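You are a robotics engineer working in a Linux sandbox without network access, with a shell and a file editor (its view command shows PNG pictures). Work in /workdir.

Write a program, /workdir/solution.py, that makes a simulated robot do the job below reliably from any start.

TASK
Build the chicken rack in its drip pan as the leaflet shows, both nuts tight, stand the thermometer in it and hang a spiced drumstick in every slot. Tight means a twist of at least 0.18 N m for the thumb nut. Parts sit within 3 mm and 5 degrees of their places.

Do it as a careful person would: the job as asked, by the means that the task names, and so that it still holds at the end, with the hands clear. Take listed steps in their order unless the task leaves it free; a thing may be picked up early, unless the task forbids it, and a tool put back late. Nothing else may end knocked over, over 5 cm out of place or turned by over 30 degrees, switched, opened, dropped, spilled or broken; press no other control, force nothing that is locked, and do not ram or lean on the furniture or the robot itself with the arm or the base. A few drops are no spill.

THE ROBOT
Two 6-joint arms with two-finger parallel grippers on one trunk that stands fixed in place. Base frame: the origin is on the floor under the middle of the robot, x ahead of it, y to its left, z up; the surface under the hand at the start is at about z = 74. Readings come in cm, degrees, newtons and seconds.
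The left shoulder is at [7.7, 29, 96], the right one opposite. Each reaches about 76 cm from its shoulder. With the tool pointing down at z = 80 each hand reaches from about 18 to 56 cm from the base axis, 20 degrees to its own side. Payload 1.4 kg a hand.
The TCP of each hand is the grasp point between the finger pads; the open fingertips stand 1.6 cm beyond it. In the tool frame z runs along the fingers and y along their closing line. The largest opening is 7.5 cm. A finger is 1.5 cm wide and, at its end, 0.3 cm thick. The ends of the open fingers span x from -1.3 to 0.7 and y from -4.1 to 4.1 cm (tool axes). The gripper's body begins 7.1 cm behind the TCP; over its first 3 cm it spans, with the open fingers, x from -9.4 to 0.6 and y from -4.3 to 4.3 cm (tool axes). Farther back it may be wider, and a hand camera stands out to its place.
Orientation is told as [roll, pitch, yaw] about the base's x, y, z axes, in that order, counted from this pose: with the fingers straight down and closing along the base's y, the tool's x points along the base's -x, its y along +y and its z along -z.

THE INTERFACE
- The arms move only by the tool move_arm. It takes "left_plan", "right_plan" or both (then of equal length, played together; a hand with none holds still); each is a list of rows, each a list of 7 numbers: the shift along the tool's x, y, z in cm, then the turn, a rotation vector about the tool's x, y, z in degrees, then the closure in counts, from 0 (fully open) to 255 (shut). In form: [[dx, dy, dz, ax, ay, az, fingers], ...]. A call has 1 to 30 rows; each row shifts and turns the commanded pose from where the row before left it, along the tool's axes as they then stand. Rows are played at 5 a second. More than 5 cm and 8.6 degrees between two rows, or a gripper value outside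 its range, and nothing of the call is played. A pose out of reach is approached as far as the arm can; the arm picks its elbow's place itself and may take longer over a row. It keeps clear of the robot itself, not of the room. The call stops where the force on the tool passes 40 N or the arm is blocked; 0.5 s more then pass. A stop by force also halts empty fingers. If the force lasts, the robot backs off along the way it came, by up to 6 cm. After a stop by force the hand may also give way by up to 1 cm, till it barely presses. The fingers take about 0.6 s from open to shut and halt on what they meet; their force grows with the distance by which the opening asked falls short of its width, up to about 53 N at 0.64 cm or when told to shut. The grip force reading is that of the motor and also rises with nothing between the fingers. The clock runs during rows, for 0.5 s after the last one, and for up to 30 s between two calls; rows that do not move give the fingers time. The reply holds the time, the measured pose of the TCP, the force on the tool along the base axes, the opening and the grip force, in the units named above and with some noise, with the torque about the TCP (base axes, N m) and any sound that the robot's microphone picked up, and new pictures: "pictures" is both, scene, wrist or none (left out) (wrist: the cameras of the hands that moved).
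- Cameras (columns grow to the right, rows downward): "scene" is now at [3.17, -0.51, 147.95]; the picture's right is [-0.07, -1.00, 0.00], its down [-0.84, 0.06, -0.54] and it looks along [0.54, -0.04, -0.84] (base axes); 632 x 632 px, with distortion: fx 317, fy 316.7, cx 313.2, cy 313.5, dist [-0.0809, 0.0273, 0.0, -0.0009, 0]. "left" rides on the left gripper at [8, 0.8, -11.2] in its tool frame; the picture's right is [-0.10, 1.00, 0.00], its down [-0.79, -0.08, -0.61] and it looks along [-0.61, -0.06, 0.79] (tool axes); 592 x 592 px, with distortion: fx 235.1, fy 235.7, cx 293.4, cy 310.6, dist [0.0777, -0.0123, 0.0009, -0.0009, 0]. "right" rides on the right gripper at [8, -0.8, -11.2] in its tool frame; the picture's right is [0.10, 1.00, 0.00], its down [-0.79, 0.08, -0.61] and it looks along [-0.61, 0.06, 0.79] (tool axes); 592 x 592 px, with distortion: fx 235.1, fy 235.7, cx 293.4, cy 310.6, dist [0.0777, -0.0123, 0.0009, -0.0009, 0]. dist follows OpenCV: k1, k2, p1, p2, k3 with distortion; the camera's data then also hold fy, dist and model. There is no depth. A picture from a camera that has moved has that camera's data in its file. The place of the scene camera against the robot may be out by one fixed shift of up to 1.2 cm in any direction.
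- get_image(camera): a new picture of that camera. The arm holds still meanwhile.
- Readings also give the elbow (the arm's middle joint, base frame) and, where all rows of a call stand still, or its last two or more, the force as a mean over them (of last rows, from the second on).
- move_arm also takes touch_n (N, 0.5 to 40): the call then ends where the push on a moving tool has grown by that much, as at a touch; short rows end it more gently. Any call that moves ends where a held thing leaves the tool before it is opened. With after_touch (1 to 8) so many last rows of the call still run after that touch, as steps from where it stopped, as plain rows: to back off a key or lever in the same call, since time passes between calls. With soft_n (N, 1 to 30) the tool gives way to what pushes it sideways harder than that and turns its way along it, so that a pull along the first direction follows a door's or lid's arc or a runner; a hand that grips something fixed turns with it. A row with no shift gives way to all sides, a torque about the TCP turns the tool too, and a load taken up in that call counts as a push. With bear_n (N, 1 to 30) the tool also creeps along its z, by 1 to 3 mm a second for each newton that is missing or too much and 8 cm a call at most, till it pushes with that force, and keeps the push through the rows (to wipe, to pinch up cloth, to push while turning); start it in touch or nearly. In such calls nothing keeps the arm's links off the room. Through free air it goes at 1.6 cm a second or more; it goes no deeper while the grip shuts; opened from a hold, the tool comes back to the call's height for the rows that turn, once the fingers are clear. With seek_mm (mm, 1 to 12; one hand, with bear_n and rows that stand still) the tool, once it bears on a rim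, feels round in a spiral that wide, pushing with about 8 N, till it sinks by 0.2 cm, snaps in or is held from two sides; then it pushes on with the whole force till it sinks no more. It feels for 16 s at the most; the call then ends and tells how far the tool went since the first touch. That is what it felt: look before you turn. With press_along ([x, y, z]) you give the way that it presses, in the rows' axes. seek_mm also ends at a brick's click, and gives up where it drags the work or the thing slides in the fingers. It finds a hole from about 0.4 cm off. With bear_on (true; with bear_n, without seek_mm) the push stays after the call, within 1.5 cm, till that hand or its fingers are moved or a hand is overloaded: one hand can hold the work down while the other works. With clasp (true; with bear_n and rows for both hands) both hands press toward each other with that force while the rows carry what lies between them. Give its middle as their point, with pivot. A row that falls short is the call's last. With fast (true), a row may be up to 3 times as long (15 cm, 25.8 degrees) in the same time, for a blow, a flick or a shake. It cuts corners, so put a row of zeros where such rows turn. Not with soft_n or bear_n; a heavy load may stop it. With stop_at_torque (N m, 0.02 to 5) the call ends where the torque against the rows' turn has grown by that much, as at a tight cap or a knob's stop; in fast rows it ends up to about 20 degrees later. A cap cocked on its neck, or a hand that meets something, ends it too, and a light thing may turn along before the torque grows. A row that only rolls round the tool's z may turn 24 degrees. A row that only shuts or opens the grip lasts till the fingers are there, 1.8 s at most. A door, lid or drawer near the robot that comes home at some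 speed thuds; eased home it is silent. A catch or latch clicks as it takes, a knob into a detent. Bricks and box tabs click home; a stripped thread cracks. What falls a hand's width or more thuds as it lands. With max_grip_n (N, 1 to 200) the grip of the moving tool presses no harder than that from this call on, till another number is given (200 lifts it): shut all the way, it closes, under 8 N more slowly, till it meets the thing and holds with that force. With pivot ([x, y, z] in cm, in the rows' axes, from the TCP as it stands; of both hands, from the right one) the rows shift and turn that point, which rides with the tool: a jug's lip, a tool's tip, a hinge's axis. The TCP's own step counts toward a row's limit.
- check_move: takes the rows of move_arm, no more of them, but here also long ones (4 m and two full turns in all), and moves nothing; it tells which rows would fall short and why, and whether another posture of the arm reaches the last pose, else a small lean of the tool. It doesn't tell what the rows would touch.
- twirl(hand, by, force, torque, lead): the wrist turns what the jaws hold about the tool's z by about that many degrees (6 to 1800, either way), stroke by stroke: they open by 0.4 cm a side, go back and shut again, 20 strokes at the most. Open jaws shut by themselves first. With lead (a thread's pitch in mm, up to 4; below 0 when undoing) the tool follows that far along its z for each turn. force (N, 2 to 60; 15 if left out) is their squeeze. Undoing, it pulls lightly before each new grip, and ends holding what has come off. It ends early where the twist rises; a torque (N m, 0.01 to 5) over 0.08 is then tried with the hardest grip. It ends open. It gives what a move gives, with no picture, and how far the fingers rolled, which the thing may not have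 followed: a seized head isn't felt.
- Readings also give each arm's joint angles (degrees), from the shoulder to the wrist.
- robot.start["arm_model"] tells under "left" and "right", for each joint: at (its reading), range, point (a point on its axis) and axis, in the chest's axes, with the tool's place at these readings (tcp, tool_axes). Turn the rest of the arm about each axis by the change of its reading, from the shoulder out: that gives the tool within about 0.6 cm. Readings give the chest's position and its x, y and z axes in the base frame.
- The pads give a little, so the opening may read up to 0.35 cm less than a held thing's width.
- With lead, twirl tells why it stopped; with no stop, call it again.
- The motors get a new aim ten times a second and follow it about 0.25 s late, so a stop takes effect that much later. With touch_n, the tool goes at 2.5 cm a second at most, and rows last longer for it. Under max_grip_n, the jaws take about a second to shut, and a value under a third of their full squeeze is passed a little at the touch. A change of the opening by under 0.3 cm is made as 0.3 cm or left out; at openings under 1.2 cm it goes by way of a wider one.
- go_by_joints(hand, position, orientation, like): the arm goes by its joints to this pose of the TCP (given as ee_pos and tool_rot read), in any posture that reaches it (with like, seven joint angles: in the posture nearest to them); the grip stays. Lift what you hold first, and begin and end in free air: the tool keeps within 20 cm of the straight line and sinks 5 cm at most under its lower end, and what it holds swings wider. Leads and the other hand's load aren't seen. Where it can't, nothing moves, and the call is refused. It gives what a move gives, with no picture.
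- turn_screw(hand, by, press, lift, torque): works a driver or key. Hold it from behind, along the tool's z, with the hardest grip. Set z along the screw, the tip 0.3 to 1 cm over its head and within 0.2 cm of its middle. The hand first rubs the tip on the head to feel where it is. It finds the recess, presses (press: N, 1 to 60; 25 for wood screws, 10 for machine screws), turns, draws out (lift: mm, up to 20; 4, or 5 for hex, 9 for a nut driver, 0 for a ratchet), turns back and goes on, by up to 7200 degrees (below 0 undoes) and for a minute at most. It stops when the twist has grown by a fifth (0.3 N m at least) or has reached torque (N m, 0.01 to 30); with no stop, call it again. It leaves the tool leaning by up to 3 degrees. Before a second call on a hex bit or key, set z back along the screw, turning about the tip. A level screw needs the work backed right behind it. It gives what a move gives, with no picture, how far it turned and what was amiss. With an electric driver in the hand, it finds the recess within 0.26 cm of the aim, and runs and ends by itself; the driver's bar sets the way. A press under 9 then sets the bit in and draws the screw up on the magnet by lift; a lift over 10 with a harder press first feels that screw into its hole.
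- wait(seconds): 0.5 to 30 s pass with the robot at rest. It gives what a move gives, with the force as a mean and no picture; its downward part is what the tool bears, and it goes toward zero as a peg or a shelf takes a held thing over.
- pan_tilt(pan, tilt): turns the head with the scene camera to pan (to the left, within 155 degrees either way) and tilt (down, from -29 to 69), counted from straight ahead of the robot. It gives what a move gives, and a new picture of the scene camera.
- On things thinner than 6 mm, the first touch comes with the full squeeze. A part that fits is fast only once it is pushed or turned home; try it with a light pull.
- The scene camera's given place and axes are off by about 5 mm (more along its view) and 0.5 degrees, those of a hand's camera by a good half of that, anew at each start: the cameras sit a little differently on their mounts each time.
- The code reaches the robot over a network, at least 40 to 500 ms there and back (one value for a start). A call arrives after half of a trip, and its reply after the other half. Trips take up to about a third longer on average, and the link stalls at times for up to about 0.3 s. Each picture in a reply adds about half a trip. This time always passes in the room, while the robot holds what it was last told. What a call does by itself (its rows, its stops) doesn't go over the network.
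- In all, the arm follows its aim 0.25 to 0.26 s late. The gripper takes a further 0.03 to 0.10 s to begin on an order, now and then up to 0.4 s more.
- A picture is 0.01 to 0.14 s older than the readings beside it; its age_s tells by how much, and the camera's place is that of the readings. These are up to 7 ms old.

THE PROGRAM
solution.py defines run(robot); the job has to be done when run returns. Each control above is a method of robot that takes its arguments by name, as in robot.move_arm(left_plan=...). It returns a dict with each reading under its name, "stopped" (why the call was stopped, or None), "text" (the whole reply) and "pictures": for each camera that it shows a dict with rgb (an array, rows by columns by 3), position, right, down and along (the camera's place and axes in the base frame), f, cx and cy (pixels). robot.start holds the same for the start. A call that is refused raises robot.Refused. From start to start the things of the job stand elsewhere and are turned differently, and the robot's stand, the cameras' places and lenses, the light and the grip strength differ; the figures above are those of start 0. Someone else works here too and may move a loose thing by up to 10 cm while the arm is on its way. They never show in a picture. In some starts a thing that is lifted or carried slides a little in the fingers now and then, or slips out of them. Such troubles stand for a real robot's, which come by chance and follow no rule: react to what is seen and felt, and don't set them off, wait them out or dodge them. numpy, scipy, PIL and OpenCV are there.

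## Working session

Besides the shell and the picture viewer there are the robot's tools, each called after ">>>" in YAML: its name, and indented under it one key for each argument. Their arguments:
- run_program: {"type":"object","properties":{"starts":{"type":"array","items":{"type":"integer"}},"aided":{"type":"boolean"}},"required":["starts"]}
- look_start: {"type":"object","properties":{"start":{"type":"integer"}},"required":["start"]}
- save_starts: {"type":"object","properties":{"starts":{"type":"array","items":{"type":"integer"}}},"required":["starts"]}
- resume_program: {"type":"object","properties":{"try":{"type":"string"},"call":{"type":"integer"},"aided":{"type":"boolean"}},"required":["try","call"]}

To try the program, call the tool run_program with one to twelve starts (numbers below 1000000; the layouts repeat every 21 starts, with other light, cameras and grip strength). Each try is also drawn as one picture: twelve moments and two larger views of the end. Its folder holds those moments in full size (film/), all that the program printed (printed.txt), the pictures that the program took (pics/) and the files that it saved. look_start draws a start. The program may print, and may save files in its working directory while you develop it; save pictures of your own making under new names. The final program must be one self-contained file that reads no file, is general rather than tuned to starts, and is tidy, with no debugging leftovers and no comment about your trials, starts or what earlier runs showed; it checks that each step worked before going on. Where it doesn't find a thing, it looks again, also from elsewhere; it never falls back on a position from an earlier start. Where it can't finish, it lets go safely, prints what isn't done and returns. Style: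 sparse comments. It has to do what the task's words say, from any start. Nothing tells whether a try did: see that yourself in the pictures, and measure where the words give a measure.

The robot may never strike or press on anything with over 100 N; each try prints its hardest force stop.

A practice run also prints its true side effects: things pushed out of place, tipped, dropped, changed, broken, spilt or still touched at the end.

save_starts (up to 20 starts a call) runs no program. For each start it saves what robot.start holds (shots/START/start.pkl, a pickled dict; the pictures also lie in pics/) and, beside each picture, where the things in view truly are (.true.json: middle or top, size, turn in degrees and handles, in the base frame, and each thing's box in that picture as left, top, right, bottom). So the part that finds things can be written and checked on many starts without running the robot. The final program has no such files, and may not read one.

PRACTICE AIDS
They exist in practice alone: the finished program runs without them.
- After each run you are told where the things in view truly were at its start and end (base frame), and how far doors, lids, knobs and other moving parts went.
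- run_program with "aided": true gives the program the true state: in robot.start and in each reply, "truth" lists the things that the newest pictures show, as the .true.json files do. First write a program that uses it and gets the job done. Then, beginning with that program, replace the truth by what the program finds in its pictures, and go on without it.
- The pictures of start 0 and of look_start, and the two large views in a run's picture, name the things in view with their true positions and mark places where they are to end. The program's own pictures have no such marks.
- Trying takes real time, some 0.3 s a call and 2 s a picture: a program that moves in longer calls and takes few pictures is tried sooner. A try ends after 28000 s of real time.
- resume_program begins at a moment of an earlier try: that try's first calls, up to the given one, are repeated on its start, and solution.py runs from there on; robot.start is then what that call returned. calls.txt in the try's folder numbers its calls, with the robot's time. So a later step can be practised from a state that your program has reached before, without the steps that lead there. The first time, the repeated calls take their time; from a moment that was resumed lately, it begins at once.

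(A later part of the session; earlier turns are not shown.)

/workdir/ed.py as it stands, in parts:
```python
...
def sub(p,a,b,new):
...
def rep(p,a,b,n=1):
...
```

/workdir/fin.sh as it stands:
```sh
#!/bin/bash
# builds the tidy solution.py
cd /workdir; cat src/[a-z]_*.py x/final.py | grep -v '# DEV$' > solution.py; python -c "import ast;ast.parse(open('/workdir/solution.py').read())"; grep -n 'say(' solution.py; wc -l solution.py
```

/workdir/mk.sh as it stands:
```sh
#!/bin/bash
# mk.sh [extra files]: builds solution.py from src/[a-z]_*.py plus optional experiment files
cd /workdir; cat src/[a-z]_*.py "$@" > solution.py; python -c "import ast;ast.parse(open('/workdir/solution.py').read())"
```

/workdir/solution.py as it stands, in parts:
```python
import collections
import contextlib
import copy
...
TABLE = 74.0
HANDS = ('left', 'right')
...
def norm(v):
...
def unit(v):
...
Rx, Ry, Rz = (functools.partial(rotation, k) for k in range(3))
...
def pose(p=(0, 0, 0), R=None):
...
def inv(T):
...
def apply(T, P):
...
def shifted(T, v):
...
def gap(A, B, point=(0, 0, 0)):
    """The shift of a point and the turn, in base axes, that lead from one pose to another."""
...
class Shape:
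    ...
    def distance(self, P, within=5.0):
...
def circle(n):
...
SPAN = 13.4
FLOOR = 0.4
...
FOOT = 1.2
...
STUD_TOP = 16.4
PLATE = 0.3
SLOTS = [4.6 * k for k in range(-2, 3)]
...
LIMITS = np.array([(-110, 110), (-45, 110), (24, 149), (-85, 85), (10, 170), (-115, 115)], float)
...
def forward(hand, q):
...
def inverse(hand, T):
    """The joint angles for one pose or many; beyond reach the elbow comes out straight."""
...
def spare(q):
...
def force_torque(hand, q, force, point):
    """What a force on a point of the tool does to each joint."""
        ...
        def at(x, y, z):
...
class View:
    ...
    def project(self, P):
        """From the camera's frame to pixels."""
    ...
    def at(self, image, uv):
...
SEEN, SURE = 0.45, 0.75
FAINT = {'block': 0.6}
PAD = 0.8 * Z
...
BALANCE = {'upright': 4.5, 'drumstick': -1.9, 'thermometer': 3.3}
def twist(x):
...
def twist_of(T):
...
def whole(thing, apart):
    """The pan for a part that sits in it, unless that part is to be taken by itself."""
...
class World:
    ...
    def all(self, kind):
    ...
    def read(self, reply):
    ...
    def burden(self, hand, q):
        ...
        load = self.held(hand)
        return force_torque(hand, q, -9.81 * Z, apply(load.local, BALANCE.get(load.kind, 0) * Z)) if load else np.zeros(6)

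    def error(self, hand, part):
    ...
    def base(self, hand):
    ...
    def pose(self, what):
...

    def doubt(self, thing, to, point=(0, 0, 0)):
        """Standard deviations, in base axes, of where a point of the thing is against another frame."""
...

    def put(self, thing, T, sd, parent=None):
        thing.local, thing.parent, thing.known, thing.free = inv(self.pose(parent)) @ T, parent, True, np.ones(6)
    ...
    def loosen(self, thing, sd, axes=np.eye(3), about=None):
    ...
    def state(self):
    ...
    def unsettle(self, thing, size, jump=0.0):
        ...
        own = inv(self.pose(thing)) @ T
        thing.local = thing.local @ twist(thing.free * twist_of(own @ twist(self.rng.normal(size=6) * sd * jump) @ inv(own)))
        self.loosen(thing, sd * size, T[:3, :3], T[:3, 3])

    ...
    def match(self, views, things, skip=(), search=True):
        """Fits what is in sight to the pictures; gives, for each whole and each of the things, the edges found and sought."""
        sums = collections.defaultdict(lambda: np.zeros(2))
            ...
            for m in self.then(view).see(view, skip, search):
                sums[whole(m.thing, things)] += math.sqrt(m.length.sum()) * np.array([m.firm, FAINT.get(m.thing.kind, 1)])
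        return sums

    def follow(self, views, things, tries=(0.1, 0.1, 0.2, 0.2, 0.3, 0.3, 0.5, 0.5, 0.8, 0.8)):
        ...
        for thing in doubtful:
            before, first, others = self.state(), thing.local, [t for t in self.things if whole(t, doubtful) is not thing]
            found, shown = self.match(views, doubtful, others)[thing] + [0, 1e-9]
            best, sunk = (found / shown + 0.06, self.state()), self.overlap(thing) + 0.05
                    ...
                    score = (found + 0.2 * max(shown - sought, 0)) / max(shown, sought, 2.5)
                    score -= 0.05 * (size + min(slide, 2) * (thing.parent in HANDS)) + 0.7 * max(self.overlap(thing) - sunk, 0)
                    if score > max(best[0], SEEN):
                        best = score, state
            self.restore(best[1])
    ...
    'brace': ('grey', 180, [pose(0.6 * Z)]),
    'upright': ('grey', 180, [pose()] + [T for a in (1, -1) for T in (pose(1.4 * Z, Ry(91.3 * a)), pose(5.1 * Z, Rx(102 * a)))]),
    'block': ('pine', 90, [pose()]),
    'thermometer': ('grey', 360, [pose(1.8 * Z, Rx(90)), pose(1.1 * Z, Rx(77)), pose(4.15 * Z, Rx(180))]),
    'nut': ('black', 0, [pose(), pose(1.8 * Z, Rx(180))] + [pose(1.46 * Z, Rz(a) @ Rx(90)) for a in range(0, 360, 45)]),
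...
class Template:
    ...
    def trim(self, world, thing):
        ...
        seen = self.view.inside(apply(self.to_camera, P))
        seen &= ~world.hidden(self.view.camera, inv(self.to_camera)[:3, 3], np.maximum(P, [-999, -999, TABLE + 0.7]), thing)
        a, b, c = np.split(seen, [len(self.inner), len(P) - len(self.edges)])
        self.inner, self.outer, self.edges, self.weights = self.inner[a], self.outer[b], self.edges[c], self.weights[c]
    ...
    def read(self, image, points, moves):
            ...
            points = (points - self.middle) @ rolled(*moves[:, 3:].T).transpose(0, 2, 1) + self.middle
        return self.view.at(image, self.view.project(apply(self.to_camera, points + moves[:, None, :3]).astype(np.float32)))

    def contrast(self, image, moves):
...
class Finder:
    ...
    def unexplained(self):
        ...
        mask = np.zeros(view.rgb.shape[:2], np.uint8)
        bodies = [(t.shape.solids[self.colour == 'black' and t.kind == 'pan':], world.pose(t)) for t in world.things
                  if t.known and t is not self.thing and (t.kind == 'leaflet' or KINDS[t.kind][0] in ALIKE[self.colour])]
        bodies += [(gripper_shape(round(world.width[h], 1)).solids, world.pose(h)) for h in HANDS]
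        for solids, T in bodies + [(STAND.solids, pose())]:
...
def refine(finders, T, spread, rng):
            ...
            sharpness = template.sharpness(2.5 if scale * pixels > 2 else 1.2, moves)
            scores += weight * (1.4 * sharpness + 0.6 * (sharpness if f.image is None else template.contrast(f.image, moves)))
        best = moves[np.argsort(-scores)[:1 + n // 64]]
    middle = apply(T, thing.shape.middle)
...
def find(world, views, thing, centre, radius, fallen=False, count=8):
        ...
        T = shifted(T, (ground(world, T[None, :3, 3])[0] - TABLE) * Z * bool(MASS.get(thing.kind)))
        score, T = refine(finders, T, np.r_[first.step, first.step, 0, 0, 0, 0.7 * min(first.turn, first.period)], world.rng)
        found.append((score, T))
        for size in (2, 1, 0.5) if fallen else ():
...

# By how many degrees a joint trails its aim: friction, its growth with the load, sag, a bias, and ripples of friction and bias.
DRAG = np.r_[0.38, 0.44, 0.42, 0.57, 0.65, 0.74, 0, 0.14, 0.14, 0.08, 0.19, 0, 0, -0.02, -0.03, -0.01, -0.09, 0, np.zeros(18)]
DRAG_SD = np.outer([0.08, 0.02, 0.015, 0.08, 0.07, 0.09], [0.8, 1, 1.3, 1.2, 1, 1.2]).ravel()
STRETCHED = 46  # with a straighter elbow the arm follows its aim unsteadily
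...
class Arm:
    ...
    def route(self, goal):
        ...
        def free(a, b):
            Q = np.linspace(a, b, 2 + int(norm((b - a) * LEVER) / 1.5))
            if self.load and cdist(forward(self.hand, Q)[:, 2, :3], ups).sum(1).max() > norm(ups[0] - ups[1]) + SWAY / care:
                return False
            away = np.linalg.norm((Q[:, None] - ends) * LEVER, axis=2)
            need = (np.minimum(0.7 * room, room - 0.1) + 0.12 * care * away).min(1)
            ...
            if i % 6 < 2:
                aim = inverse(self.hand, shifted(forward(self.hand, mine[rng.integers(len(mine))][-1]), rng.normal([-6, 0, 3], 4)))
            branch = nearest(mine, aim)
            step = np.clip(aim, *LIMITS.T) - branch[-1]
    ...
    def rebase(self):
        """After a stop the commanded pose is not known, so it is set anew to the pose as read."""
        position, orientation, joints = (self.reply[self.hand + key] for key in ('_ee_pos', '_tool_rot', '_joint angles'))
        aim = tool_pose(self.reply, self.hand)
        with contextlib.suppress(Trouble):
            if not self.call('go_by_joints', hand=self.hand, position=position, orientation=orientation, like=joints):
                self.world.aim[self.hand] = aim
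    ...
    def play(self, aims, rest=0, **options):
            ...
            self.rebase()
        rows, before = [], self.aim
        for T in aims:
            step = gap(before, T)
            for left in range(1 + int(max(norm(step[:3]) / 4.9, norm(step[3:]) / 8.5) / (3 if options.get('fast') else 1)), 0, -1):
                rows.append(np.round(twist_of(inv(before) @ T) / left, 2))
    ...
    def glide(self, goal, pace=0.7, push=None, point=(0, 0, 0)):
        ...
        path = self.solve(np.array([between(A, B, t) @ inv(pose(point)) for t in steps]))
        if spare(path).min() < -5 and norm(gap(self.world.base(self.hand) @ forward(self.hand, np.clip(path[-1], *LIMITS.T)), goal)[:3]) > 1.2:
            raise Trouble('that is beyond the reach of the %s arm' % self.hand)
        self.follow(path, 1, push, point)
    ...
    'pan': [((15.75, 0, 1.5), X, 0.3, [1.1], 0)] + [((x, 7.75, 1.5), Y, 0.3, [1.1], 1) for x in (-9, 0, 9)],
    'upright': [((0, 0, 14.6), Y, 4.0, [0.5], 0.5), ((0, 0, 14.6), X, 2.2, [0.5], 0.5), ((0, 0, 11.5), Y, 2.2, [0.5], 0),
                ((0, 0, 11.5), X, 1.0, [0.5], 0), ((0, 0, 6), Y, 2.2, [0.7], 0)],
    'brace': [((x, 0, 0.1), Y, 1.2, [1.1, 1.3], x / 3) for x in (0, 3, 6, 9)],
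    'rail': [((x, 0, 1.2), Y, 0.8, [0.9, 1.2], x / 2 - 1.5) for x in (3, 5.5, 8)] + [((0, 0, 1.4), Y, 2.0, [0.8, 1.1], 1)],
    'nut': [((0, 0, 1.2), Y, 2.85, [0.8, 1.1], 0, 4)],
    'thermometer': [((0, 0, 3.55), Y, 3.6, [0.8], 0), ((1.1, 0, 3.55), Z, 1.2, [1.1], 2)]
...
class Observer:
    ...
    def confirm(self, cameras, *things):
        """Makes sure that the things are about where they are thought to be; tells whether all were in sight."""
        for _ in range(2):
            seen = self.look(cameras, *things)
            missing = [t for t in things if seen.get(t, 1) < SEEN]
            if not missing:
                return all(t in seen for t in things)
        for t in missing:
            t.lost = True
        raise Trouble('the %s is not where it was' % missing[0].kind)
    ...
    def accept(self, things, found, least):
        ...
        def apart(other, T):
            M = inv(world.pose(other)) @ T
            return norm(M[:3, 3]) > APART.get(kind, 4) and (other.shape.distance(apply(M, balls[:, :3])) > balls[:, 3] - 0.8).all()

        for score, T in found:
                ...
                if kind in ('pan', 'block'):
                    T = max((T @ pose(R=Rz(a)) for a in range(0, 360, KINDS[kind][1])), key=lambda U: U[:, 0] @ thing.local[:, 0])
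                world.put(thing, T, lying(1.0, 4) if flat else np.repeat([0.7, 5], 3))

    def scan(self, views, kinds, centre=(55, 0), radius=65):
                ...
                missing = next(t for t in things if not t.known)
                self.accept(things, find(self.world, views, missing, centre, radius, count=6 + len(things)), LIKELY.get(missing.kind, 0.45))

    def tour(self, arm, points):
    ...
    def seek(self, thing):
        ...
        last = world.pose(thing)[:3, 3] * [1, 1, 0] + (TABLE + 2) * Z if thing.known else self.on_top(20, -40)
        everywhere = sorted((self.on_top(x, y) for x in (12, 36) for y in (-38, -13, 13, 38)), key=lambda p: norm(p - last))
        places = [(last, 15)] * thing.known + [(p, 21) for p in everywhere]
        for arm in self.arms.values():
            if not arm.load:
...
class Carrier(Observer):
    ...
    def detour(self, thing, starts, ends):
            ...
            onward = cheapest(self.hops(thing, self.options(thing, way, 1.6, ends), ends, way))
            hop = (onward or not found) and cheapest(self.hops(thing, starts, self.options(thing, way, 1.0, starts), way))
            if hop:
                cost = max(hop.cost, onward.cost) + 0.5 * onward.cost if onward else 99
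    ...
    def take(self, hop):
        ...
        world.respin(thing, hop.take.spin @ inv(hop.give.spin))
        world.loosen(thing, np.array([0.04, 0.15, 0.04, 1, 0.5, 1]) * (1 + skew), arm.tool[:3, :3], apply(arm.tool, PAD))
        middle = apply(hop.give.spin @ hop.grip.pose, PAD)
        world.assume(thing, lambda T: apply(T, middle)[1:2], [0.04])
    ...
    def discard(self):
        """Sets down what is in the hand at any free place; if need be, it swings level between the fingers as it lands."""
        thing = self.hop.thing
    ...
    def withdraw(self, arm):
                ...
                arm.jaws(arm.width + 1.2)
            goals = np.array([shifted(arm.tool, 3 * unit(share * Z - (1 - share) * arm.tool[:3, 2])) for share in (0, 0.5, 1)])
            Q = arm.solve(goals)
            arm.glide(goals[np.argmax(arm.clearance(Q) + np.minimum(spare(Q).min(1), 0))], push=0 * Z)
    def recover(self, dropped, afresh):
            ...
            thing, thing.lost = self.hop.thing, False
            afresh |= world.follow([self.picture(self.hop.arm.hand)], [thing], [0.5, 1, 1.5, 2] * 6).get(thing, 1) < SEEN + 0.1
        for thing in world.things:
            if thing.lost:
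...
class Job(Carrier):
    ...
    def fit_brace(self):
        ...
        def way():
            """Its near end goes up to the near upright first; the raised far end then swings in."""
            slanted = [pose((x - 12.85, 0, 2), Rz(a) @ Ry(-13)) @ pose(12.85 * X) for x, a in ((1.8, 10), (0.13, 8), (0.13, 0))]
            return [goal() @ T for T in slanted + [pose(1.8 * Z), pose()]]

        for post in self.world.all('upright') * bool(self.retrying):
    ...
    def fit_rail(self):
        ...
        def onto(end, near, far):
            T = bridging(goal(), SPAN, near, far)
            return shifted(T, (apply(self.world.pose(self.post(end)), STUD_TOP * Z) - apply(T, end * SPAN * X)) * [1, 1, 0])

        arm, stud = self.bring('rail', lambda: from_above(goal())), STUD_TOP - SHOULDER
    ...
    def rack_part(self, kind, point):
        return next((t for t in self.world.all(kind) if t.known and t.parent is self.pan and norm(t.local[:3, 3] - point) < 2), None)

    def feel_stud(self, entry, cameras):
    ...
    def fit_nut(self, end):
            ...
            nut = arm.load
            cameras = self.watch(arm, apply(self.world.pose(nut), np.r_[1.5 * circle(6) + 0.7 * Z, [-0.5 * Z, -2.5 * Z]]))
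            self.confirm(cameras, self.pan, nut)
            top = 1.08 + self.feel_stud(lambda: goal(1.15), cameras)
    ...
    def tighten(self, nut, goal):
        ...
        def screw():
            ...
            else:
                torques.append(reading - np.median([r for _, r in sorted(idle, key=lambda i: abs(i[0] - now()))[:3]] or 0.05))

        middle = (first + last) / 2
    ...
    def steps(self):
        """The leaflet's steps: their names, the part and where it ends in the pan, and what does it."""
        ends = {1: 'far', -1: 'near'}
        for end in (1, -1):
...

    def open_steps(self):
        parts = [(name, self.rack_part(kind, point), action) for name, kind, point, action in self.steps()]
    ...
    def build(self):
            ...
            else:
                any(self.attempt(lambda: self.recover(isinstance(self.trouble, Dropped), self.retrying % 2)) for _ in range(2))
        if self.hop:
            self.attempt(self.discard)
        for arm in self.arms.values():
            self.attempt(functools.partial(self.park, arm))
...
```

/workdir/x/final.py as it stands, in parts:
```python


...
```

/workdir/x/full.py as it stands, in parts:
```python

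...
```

```bash
cd /workdir && cp solution.py /tmp/before.py && cat ed.py && python - <<'E'
exec(open('ed.py').read())
rep('a',"import collections\n",'''"""Builds the chicken rack in its drip pan, stands the thermometer in it and hangs the drumsticks.

Models of the parts are fitted to the edges in the pictures. One filter tracks their poses together with the errors
of the arms and cameras, and grips and ways are planned in that model. Each step is checked; one that did not work
is tried afresh, after a search for whatever has fallen or been moved.
"""
import collections
''')
sub('f',"    def doubt(self","    def put(self","")
rep('f','''        return force_torque(hand, q, -9.81 * Z, apply(load.local, BALANCE.get(load.kind, 0) * Z)) if load else np.zeros(6)
''','''        if not load:
            return np.zeros(6)
        return force_torque(hand, q, -9.81 * Z, apply(load.local, BALANCE.get(load.kind, 0) * Z))
''')
rep('f','''        thing.local = thing.local @ twist(thing.free * twist_of(own @ twist(self.rng.normal(size=6) * sd * jump) @ inv(own)))
''','''        slide = own @ twist(self.rng.normal(size=6) * sd * jump) @ inv(own)
        thing.local = thing.local @ twist(thing.free * twist_of(slide))
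''')
rep('f','Fits what is in sight to the pictures; gives, for each whole and each of the things, the edges found and sought.','Fits what is in sight to the pictures; gives the edges found and sought, for wholes and for the things.')
rep('f','''                sums[whole(m.thing, things)] += math.sqrt(m.length.sum()) * np.array([m.firm, FAINT.get(m.thing.kind, 1)])
''','''                shares = np.array([m.firm, FAINT.get(m.thing.kind, 1)])
                sums[whole(m.thing, things)] += math.sqrt(m.length.sum()) * shares
''')
rep('f','''            before, first, others = self.state(), thing.local, [t for t in self.things if whole(t, doubtful) is not thing]
''','''            before, first = self.state(), thing.local
            others = [t for t in self.things if whole(t, doubtful) is not thing]
''')
rep('f','''                    score -= 0.05 * (size + min(slide, 2) * (thing.parent in HANDS)) + 0.7 * max(self.overlap(thing) - sunk, 0)
''','''                    score -= 0.05 * (size + min(slide, 2) * (thing.parent in HANDS))
                    score -= 0.7 * max(self.overlap(thing) - sunk, 0)
''')
rep('g','''    'upright': ('grey', 180, [pose()] + [T for a in (1, -1) for T in (pose(1.4 * Z, Ry(91.3 * a)), pose(5.1 * Z, Rx(102 * a)))]),
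''','''    'upright': ('grey', 180, [pose()] + [T for a in (1, -1)
                                         for T in (pose(1.4 * Z, Ry(91.3 * a)), pose(5.1 * Z, Rx(102 * a)))]),
''')
rep('g','''        seen &= ~world.hidden(self.view.camera, inv(self.to_camera)[:3, 3], np.maximum(P, [-999, -999, TABLE + 0.7]), thing)
''','''        raised = np.c_[P[:, :2], np.maximum(P[:, 2], TABLE + 0.7)]
        seen &= ~world.hidden(self.view.camera, inv(self.to_camera)[:3, 3], raised, thing)
''')
rep('g','''        return self.view.at(image, self.view.project(apply(self.to_camera, points + moves[:, None, :3]).astype(np.float32)))
''','''        P = apply(self.to_camera, points + moves[:, None, :3])
        return self.view.at(image, self.view.project(P.astype(np.float32)))
''')
rep('g','''        bodies = [(t.shape.solids[self.colour == 'black' and t.kind == 'pan':], world.pose(t)) for t in world.things
                  if t.known and t is not self.thing and (t.kind == 'leaflet' or KINDS[t.kind][0] in ALIKE[self.colour])]
''','''        alike = [t for t in world.things if t.kind == 'leaflet' or KINDS[t.kind][0] in ALIKE[self.colour]]
        bodies = [(t.shape.solids[self.colour == 'black' and t.kind == 'pan':], world.pose(t))
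                  for t in alike if t.known and t is not self.thing]
''')
rep('g','''            scores += weight * (1.4 * sharpness + 0.6 * (sharpness if f.image is None else template.contrast(f.image, moves)))
''','''            contrast = sharpness if f.image is None else template.contrast(f.image, moves)
            scores += weight * (1.4 * sharpness + 0.6 * contrast)
''')
rep('g','''        score, T = refine(finders, T, np.r_[first.step, first.step, 0, 0, 0, 0.7 * min(first.turn, first.period)], world.rng)
''','''        spread = np.r_[first.step, first.step, 0, 0, 0, 0.7 * min(first.turn, first.period)]
        score, T = refine(finders, T, spread, world.rng)
''')
sub('h',"# By how many degrees a joint trails","DRAG_SD =",'''# By how many degrees each joint trails its aim: friction, its growth with the load, sag, a bias and two ripples.
DRAG = np.r_[0.38, 0.44, 0.42, 0.57, 0.65, 0.74,
             0, 0.14, 0.14, 0.08, 0.19, 0,
             0, -0.02, -0.03, -0.01, -0.09, 0,
             np.zeros(18)]
''')
rep('h','''            if self.load and cdist(forward(self.hand, Q)[:, 2, :3], ups).sum(1).max() > norm(ups[0] - ups[1]) + SWAY / care:
                return False
''','''            sway = norm(ups[0] - ups[1]) + SWAY / care
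            if self.load and cdist(forward(self.hand, Q)[:, 2, :3], ups).sum(1).max() > sway:
                return False
''')
rep('h','''                aim = inverse(self.hand, shifted(forward(self.hand, mine[rng.integers(len(mine))][-1]), rng.normal([-6, 0, 3], 4)))
''','''                T = forward(self.hand, mine[rng.integers(len(mine))][-1])
                aim = inverse(self.hand, shifted(T, rng.normal([-6, 0, 3], 4)))
''')
rep('h','''        position, orientation, joints = (self.reply[self.hand + key] for key in ('_ee_pos', '_tool_rot', '_joint angles'))
''','''        position, orientation, like = (self.reply[self.hand + k] for k in ('_ee_pos', '_tool_rot', '_joint angles'))
''')
rep('h','like=joints','like=like')
rep('h','''        rows, before = [], self.aim
''','''        rows, before, speed = [], self.aim, 3 if options.get('fast') else 1
''')
rep('h',"/ (3 if options.get('fast') else 1)), 0, -1)","/ speed), 0, -1)")
rep('h','''        if spare(path).min() < -5 and norm(gap(self.world.base(self.hand) @ forward(self.hand, np.clip(path[-1], *LIMITS.T)), goal)[:3]) > 1.2:
''','''        end = self.world.base(self.hand) @ forward(self.hand, np.clip(path[-1], *LIMITS.T))
        if spare(path).min() < -5 and norm(gap(end, goal)[:3]) > 1.2:
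''')
rep('i','''    'upright': [((0, 0, 14.6), Y, 4.0, [0.5], 0.5), ((0, 0, 14.6), X, 2.2, [0.5], 0.5), ((0, 0, 11.5), Y, 2.2, [0.5], 0),
                ((0, 0, 11.5), X, 1.0, [0.5], 0), ((0, 0, 6), Y, 2.2, [0.7], 0)],
''','''    'upright': [((0, 0, 14.6), Y, 4.0, [0.5], 0.5), ((0, 0, 14.6), X, 2.2, [0.5], 0.5),
                ((0, 0, 11.5), Y, 2.2, [0.5], 0), ((0, 0, 11.5), X, 1.0, [0.5], 0), ((0, 0, 6), Y, 2.2, [0.7], 0)],
''')
rep('i','''for x in (3, 5.5, 8)] + [((0, 0, 1.4), Y, 2.0, [0.8, 1.1], 1)],''','''for x in (3, 5.5, 8)]
    + [((0, 0, 1.4), Y, 2.0, [0.8, 1.1], 1)],''')
rep('j','''            return norm(M[:3, 3]) > APART.get(kind, 4) and (other.shape.distance(apply(M, balls[:, :3])) > balls[:, 3] - 0.8).all()
''','''            room = other.shape.distance(apply(M, balls[:, :3])) - balls[:, 3]
            return norm(M[:3, 3]) > APART.get(kind, 4) and (room > -0.8).all()
''')
rep('j','''                    T = max((T @ pose(R=Rz(a)) for a in range(0, 360, KINDS[kind][1])), key=lambda U: U[:, 0] @ thing.local[:, 0])
''','''                    same = [T @ pose(R=Rz(a)) for a in range(0, 360, KINDS[kind][1])]
                    T = max(same, key=lambda U: U[:, 0] @ thing.local[:, 0])
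''')
rep('j','''                self.accept(things, find(self.world, views, missing, centre, radius, count=6 + len(things)), LIKELY.get(missing.kind, 0.45))
''','''                found = find(self.world, views, missing, centre, radius, count=6 + len(things))
                self.accept(things, found, LIKELY.get(missing.kind, 0.45))
''')
rep('j','''        everywhere = sorted((self.on_top(x, y) for x in (12, 36) for y in (-38, -13, 13, 38)), key=lambda p: norm(p - last))
        places = [(last, 15)] * thing.known + [(p, 21) for p in everywhere]
''','''        everywhere = [self.on_top(x, y) for x in (12, 36) for y in (-38, -13, 13, 38)]
        places = [(last, 15)] * thing.known + [(p, 21) for p in sorted(everywhere, key=lambda p: norm(p - last))]
''')
rep('k','''            hop = (onward or not found) and cheapest(self.hops(thing, starts, self.options(thing, way, 1.0, starts), way))
''','''            if found and not onward:
                continue
            hop = cheapest(self.hops(thing, starts, self.options(thing, way, 1.0, starts), way))
''')
rep('k','''        world.loosen(thing, np.array([0.04, 0.15, 0.04, 1, 0.5, 1]) * (1 + skew), arm.tool[:3, :3], apply(arm.tool, PAD))
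''','''        play = np.array([0.04, 0.15, 0.04, 1, 0.5, 1]) * (1 + skew)
        world.loosen(thing, play, arm.tool[:3, :3], apply(arm.tool, PAD))
''')
rep('k','Sets down what is in the hand at any free place; if need be, it swings level between the fingers as it lands.','Sets down what is held at any free place; if need be, it swings level in the fingers as it lands.')
rep('k','''            goals = np.array([shifted(arm.tool, 3 * unit(share * Z - (1 - share) * arm.tool[:3, 2])) for share in (0, 0.5, 1)])
''','''            ways = [share * Z - (1 - share) * arm.tool[:3, 2] for share in (0, 0.5, 1)]
            goals = np.array([shifted(arm.tool, 3 * unit(way)) for way in ways])
''')
rep('k','''            afresh |= world.follow([self.picture(self.hop.arm.hand)], [thing], [0.5, 1, 1.5, 2] * 6).get(thing, 1) < SEEN + 0.1
''','''            seen = world.follow([self.picture(self.hop.arm.hand)], [thing], [0.5, 1, 1.5, 2] * 6)
            afresh |= seen.get(thing, 1) < SEEN + 0.1
''')
rep('l','''            slanted = [pose((x - 12.85, 0, 2), Rz(a) @ Ry(-13)) @ pose(12.85 * X) for x, a in ((1.8, 10), (0.13, 8), (0.13, 0))]
''','''            slanted = [pose((x - 12.85, 0, 2), Rz(a) @ Ry(-13)) @ pose(12.85 * X)
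                       for x, a in ((1.8, 10), (0.13, 8), (0.13, 0))]
''')
rep('l','''            T = bridging(goal(), SPAN, near, far)
            return shifted(T, (apply(self.world.pose(self.post(end)), STUD_TOP * Z) - apply(T, end * SPAN * X)) * [1, 1, 0])
''','''            T, top = bridging(goal(), SPAN, near, far), apply(self.world.pose(self.post(end)), STUD_TOP * Z)
            return shifted(T, (top - apply(T, end * SPAN * X)) * [1, 1, 0])
''')
rep('l','''        return next((t for t in self.world.all(kind) if t.known and t.parent is self.pan and norm(t.local[:3, 3] - point) < 2), None)
''','''        parts = [t for t in self.world.all(kind) if t.known and t.parent is self.pan]
        return next((t for t in parts if norm(t.local[:3, 3] - point) < 2), None)
''')
rep('l','''            cameras = self.watch(arm, apply(self.world.pose(nut), np.r_[1.5 * circle(6) + 0.7 * Z, [-0.5 * Z, -2.5 * Z]]))
''','''            points = np.r_[1.5 * circle(6) + 0.7 * Z, [-0.5 * Z, -2.5 * Z]]
            cameras = self.watch(arm, apply(self.world.pose(nut), points))
''')
rep('l','''                torques.append(reading - np.median([r for _, r in sorted(idle, key=lambda i: abs(i[0] - now()))[:3]] or 0.05))
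''','''                nearest = sorted(idle, key=lambda entry: abs(entry[0] - now()))[:3]
                torques.append(reading - np.median([free for _, free in nearest] or 0.05))
''')
sub('l',"        ends = {1: 'far', -1: 'near'}","    def open_steps",'''        ends, bind = {1: 'far', -1: 'near'}, functools.partial
        for end in (1, -1):
            yield 'the %s upright' % ends[end], 'upright', (end * SPAN, 0, FLOOR), bind(self.fit_upright, end)
        yield 'the brace', 'brace', (0, 0, FLOOR + FOOT + 0.6), self.fit_brace
        yield 'the rail', 'rail', (0, 0, RAIL), self.fit_rail
        for end in (-1, 1):
            yield 'the %s nut' % ends[end], 'nut', (end * SPAN, 0, RAIL + PLATE), bind(self.fit_nut, end)
        yield 'the thermometer', 'thermometer', (0, 0, RAIL + BOSS - 2.95), self.fit_thermometer
        for n, (side, x) in enumerate(itertools.product((-1, 1), SLOTS[::-1]), 1):
            yield 'drumstick %d' % n, 'drumstick', (x, side * KNOB_OUT, RAIL + HANG), bind(self.hang_drumstick, side, x)

''')
rep('l','''                any(self.attempt(lambda: self.recover(isinstance(self.trouble, Dropped), self.retrying % 2)) for _ in range(2))
        if self.hop:
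            self.attempt(self.discard)
''','''                for _ in range(2):
                    if self.attempt(lambda: self.recover(isinstance(self.trouble, Dropped), self.retrying % 2)):
                        break
        for _ in range(3):
            if self.hop:
                self.attempt(self.discard)
''')
E
./fin.sh; awk 'length>120{print FILENAME": "FNR": "length}' solution.py; cat x/push.py; diff <(sed 's/ //g' /tmp/before.py) <(sed 's/ //g' solution.py) | grep -c '^[<>]'
```

```text
def _p(p):
    import glob
    return glob.glob('/workdir/src/%s_*.py'%p)[0] if len(p)==1 else p
def sub(p,a,b,new):
    p=_p(p); s=open(p).read(); i=s.index(a); j=s.index(b,i+1) if b else len(s); open(p,'w').write(s[:i]+new+s[j:])
def rep(p,a,b,n=1):
    p=_p(p); s=open(p).read(); assert s.count(a)==n or (n==0 and a in s),(a,s.count(a)); open(p,'w').write(s.replace(a,b))
2769 solution.py

def run(robot):
    FORCE_OUT[0]=0.4
    r, j = begin(robot); t0=time.time()
    try: j.work()
    except Exception: say(traceback.format_exc()); print(traceback.format_exc()[-100:])
    say('END',list(j.open_steps()),'sim',j.arms['right'].reply['time'],'wall',time.time()-t0); print('open:',len(j.open_steps()))
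    r.save()
137
```

```bash
cd /workdir && sed -i '/FORCE_OUT/d' src/l_job.py && v/lg 037_start114 545 700 150 | cut -c1-150 | grep -v settle | head -90
```

```text
 545 stroke 22 at 380 sum 2031 h 0.05 [-0.16 -0.07 -0.16 0.13 0.43] [-0.8 -1.2 -1.2] [0.1, -0.07, 0.05] 2.77 -0.02
 546 stroke 22 at 358 sum 2054 h 0.04 [-0.1 -0.03 -0.05 0.31 0.31] [-1.9 -1.3 0.8] [0.13, -0.04, 0.07] 2.77 0.04
 547 stroke 10 at 348 sum 2064 h 0.04 [-0.05 -0.02 -0.06 0.39 0.25] [-1.4 0.1 0.7] [0.07, 0.12, 0.04] 2.77 -0.01
 549 back [-0.02 -0.01 -0.06] [-0.03 -0.04 0.03]
 550 jaws (0, 200) 2.75 59.1
 551 stroke 22 at 402 sum 2086 h 0.03 [-0.22 -0.07 -0.06 -0.03 0.37] [0.9 0. 1.] [0.08, -0.09, 0.0] 2.75 -0.05
 552 stroke 22 at 381 sum 2107 h 0.02 [-0.22 -0.09 -0.1 -0.07 0.64] [-1.6 -1.5 0.1] [0.05, 0.1, 0.14] 2.75 0.07
 553 stroke 21 at 359 sum 2129 h 0.02 [-0.16 -0.02 -0.03 -0.16 0.6] [-3. -2.6 1.6] [0.05, -0.04, 0.17] 2.75 0.14
 554 stroke 7 at 352 sum 2136 h 0.02 [-0.15 -0.01 -0.03 -0.04 0.68] [-2.7 -2.3 0.7] [0.13, 0.11, 0.2] 2.75 0.13
 558 see rs 0.15 | pa 0.85 0.02/0.0
 558 back [0.17 0.17 0.05] [-0.02 0.03 0.04]
 559 jaws (0, 200) 2.74 59.1
 560 stroke 7 at 417 sum 2144 h 0.03 [-0.16 -0.15 -0.11 -0.32 0.02] [2.3 0.1 1.1] [0.18, -0.05, 0.32] 2.74 0.27
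 561 stroke 7 at 411 sum 2150 h 0.03 [-0.17 -0.14 -0.12 -0.42 -0.06] [2.5 -0.3 0.9] [0.17, -0.07, 0.37] 2.74 0.32
 562 stroke 6 at 404 sum 2157 h 0.03 [-0.17 -0.16 -0.1 -0.26 -0.18] [2.6 -0.5 2.] [0.09, -0.01, 0.46] 2.74 0.41
 563 TIGHT 2157 0.41 28
 565 see r 0.07 | pa 0.76 0.01/0.0 | nu 0.98 0.02/0.0
 565 STEP the thermometer 1124.4 729.0
 565 DETOUR block 2s right w 5.0 6.6 at [64. -45. 79.] q [-17. 66. 56. 20. 79. -14.] to [43. -52. 79.] q [-39. 40. 104. 17. 56. -57.] cost 0.5 0.6 -7.
 571 see r 0.04 | bl 0.42 0.01/0.0
 572 see r 0.02 | bl 0.42 0.00/0.0
 572 TROUBLE the block is not where it was ['fit_thermometer2585', 'bring2141', 'take2055', 'confirm1771']
 576 see r 0.06 d88
 579 see r 0.05 d
 582 see r 0.10 d9999
 585 see s d9999989999
 585 find block 13s 0.57(65,-45) 0.07(63,-35) 0.04(57,-34)
 587 see r 0.12 | bl 0.76 1.14/1.8
 589 see r 0.14 | bl 1.20 1.14/0.7
 589 STEP the thermometer 1206.0 1133.3
 589 DETOUR block 2s right w 5.0 6.6 at [64. -45. 78.] q [-18. 58. 82. -14. 75. -11.] to [41. -47. 78.] q [-42. 43. 103. 36. 35. -93.] cost 0.9 0.9 -6
 594 see r 0.09 | bl 0.91 0.06/0.1
 596 see r 0.15 | bl 0.78 0.01/0.0
 598 see r 0.10 | bl 1.67 0.00/0.0
 601 jaws (0, 200) 4.96 59.8
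 603 see r 0.08 | bl 1.67 0.04/0.3
 606 see r 0.06 | bl 1.61 0.01/0.1
 612 see r 0.09 | bl 0.56 0.66/6.3
 612 DETOUR thermometer 3s right w 0.34 1.9 at [73. -47. 76.] q [-11. 82. 41. 2. 92. -44.] to [51. -44. 76.] q [-28. 56. 79. 38. 45. -79.] cost 3.6 1.
 616 see r 0.07 | th 0.77 0.00/0.0 [0.23 0.25 0.03]
 618 see r 0.08 | th 0.68 0.00/0.0 [0.23 0.25 0.04]
 620 see r 0.10 | th 0.79 0.01/0.1 [0.24 0.24 0.03]
 621 jaws (0, 30) 0.3 31.1
 623 see r 0.09 | th 0.85 0.12/1.7 [0.1 0.5 -0.1]
 626 see r 0.23 | th -1.00 0.00/0.0 [-0.07 -0.04 0.03]
 632 see r 0.19 | th 0.94 0.52/1.6 [0.37 0.38 -0.03]
 632 PLAN thermometer 1s right w 3.6 5.2 at [55. -37. 77.] q [-2. 65. 57. 50. 99. -55.] to [45. -5. 92.] q [14. 32. 131. -69. 32. -3.] cost 1.5 1.8 3.
 636 see r 0.15 | th 0.92 0.24/0.1 [0.26 0.06 -0.01]
 638 see r 0.09 | th 0.87 0.02/0.1 [0.27 0.04 -0.01]
 641 see r 0.02 | th 0.95 0.01/0.1 [0.28 0.03 -0.01]
 642 jaws (0, 30) 3.48 27.9
 644 see r 0.04 | th 0.91 0.06/0.3 [0.32 0.02 0.02]
 651 see rl 0.04 0.07 | pa 0.90 0.02/0.1 | th 0.76 0.07/0.6 [-0. -0.01 -0.05]
 654 see rl 0.10 0.04 | pa 0.85 0.02/0.0 | th 0.85 0.04/0.4 [0.02 0.02 -0.04]
 654 over [-0.21 0.05 -0.11 0.13 -0. 0.54]
 658 see rl 0.09 0.03 | pa 0.86 0.01/0.0 | th 0.82 0.02/0.2 [-0. 0.01 0.05]
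 658 over [-0.09 0.03 -0.12 0.05 -0.57 0.59]
 660 down [0.01 0. -0.5 -0.29 0.11 0.51] [-1.4 0.9 0.3] [0.14 0.03 1.]
 662 see rl 0.06 0.06 | pa 0.88 0.01/0.0 | th 0.82 0.01/0.1 [-0.05 0. -0.]
 662 seen [-0.06 -0. -0.52 -0.37 0.18 0.61]
 663 down [0.09 -0.03 5.02 -0.12 0.06 -0.22] [0.2 0.2 0.9]
 664 down [-0.01 0.03 3.11 0.14 -0.19 0.13] [1.1 0.3 0.3]
 665 down [0.09 -0.05 1.48 -0.09 -0.52 -0.17] [0.9 -0.2 0.3]
 666 down [0. 0.06 0.22 0.2 -0.5 0.12] [0.8 0.2 0.9]
 671 see rl 0.09 0.04 | pa 0.92 0.00/0.0 | th 0.79 0.25/1.6 [0.03 -0.06 0.04]
 671 left [-0.09 0.05 0.03]
 671 STEP putting back the block 1355.0 1329.3
 671 PLAN block 0s right w 5.0 6.6 at [40. -46. 79.] q [-36. 38. 106. 33. 51. -83.] to [64. -45. 79.] q [-17. 66. 56. 20. 79. -14.] cost 0.5 0.6 1.2
 678 see r 0.10 | bl 0.32 0.00/0.0
 679 see r 0.03 | bl 0.28 0.00/0.0
 679 TROUBLE the block is not where it was ['put_back2005', 'bring2141', 'take2055', 'confirm1771']
 682 see r 0.13 d69988
 685 see r 0.07 d99999
 687 see r 0.08 d999999897
 689 see s d9999989999
 689 find block 10s 0.48(41,-46) 0.09(39,-27) 0.06(37,-34)
 691 see r 0.05 | bl 1.59 0.01/0.6
 694 see r 0.11 | bl 1.48 0.08/0.1
 694 STEP putting back the block 1423.4 1363.6
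 694 PLAN block 0s right w 5.0 6.6 at [40. -47. 78.] q [-39. 40. 105. 34. 43. -88.] to [64. -45. 78.] q [-17. 61. 72. 2. 77. -13.] cost 1.4 0.7 2.1
 700 see r 0.03 | bl 0.79 1.32/0.9
```

```bash
cd /workdir && python - <<'E'
exec(open('ed.py').read())
rep('l','''                for _ in range(2):
                    if self.attempt(lambda: self.recover''','''                print('Trouble with %s: %s.' % (name, self.trouble))
                for _ in range(2):
                    if self.attempt(lambda: self.recover''')
E
./mk.sh x/dev.py x/full.py && (timeout 560 python v/fake.py 2 | tail -5; tail -3 /tmp/fake/dbg.txt; grep -c TROUBLE /tmp/fake/dbg.txt; grep Traceback /tmp/fake/dbg.txt)
```

```text
open: 0
1038 7801 144.33326840400696
1335 see r inn 0.00 up9 up9 br9 ra9 nu9 nu9 th9 bl9 ta9 d9999999999 | pa 1.00 moved 0.00/0.0
1335   over [1. 1. 1. 1. 1. 1.]
1338 END [] sim 2391 wall 144.27224469184875
0
```

```bash
cd /workdir && ./fin.sh && mkdir -p old/r38 && cp -r src solution.py old/r38/; tail -12 solution.py
```

```text
2770 solution.py
        for _ in range(3):
            if self.hop:
                self.attempt(self.discard)
        for arm in self.arms.values():
            self.attempt(functools.partial(self.park, arm))


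def run(robot):
    job = Job(robot)
    job.work()
    left = job.open_steps()
    print('Not done: %s (%s).' % (', '.join(left), job.trouble) if left else 'The rack is built and loaded.')
```

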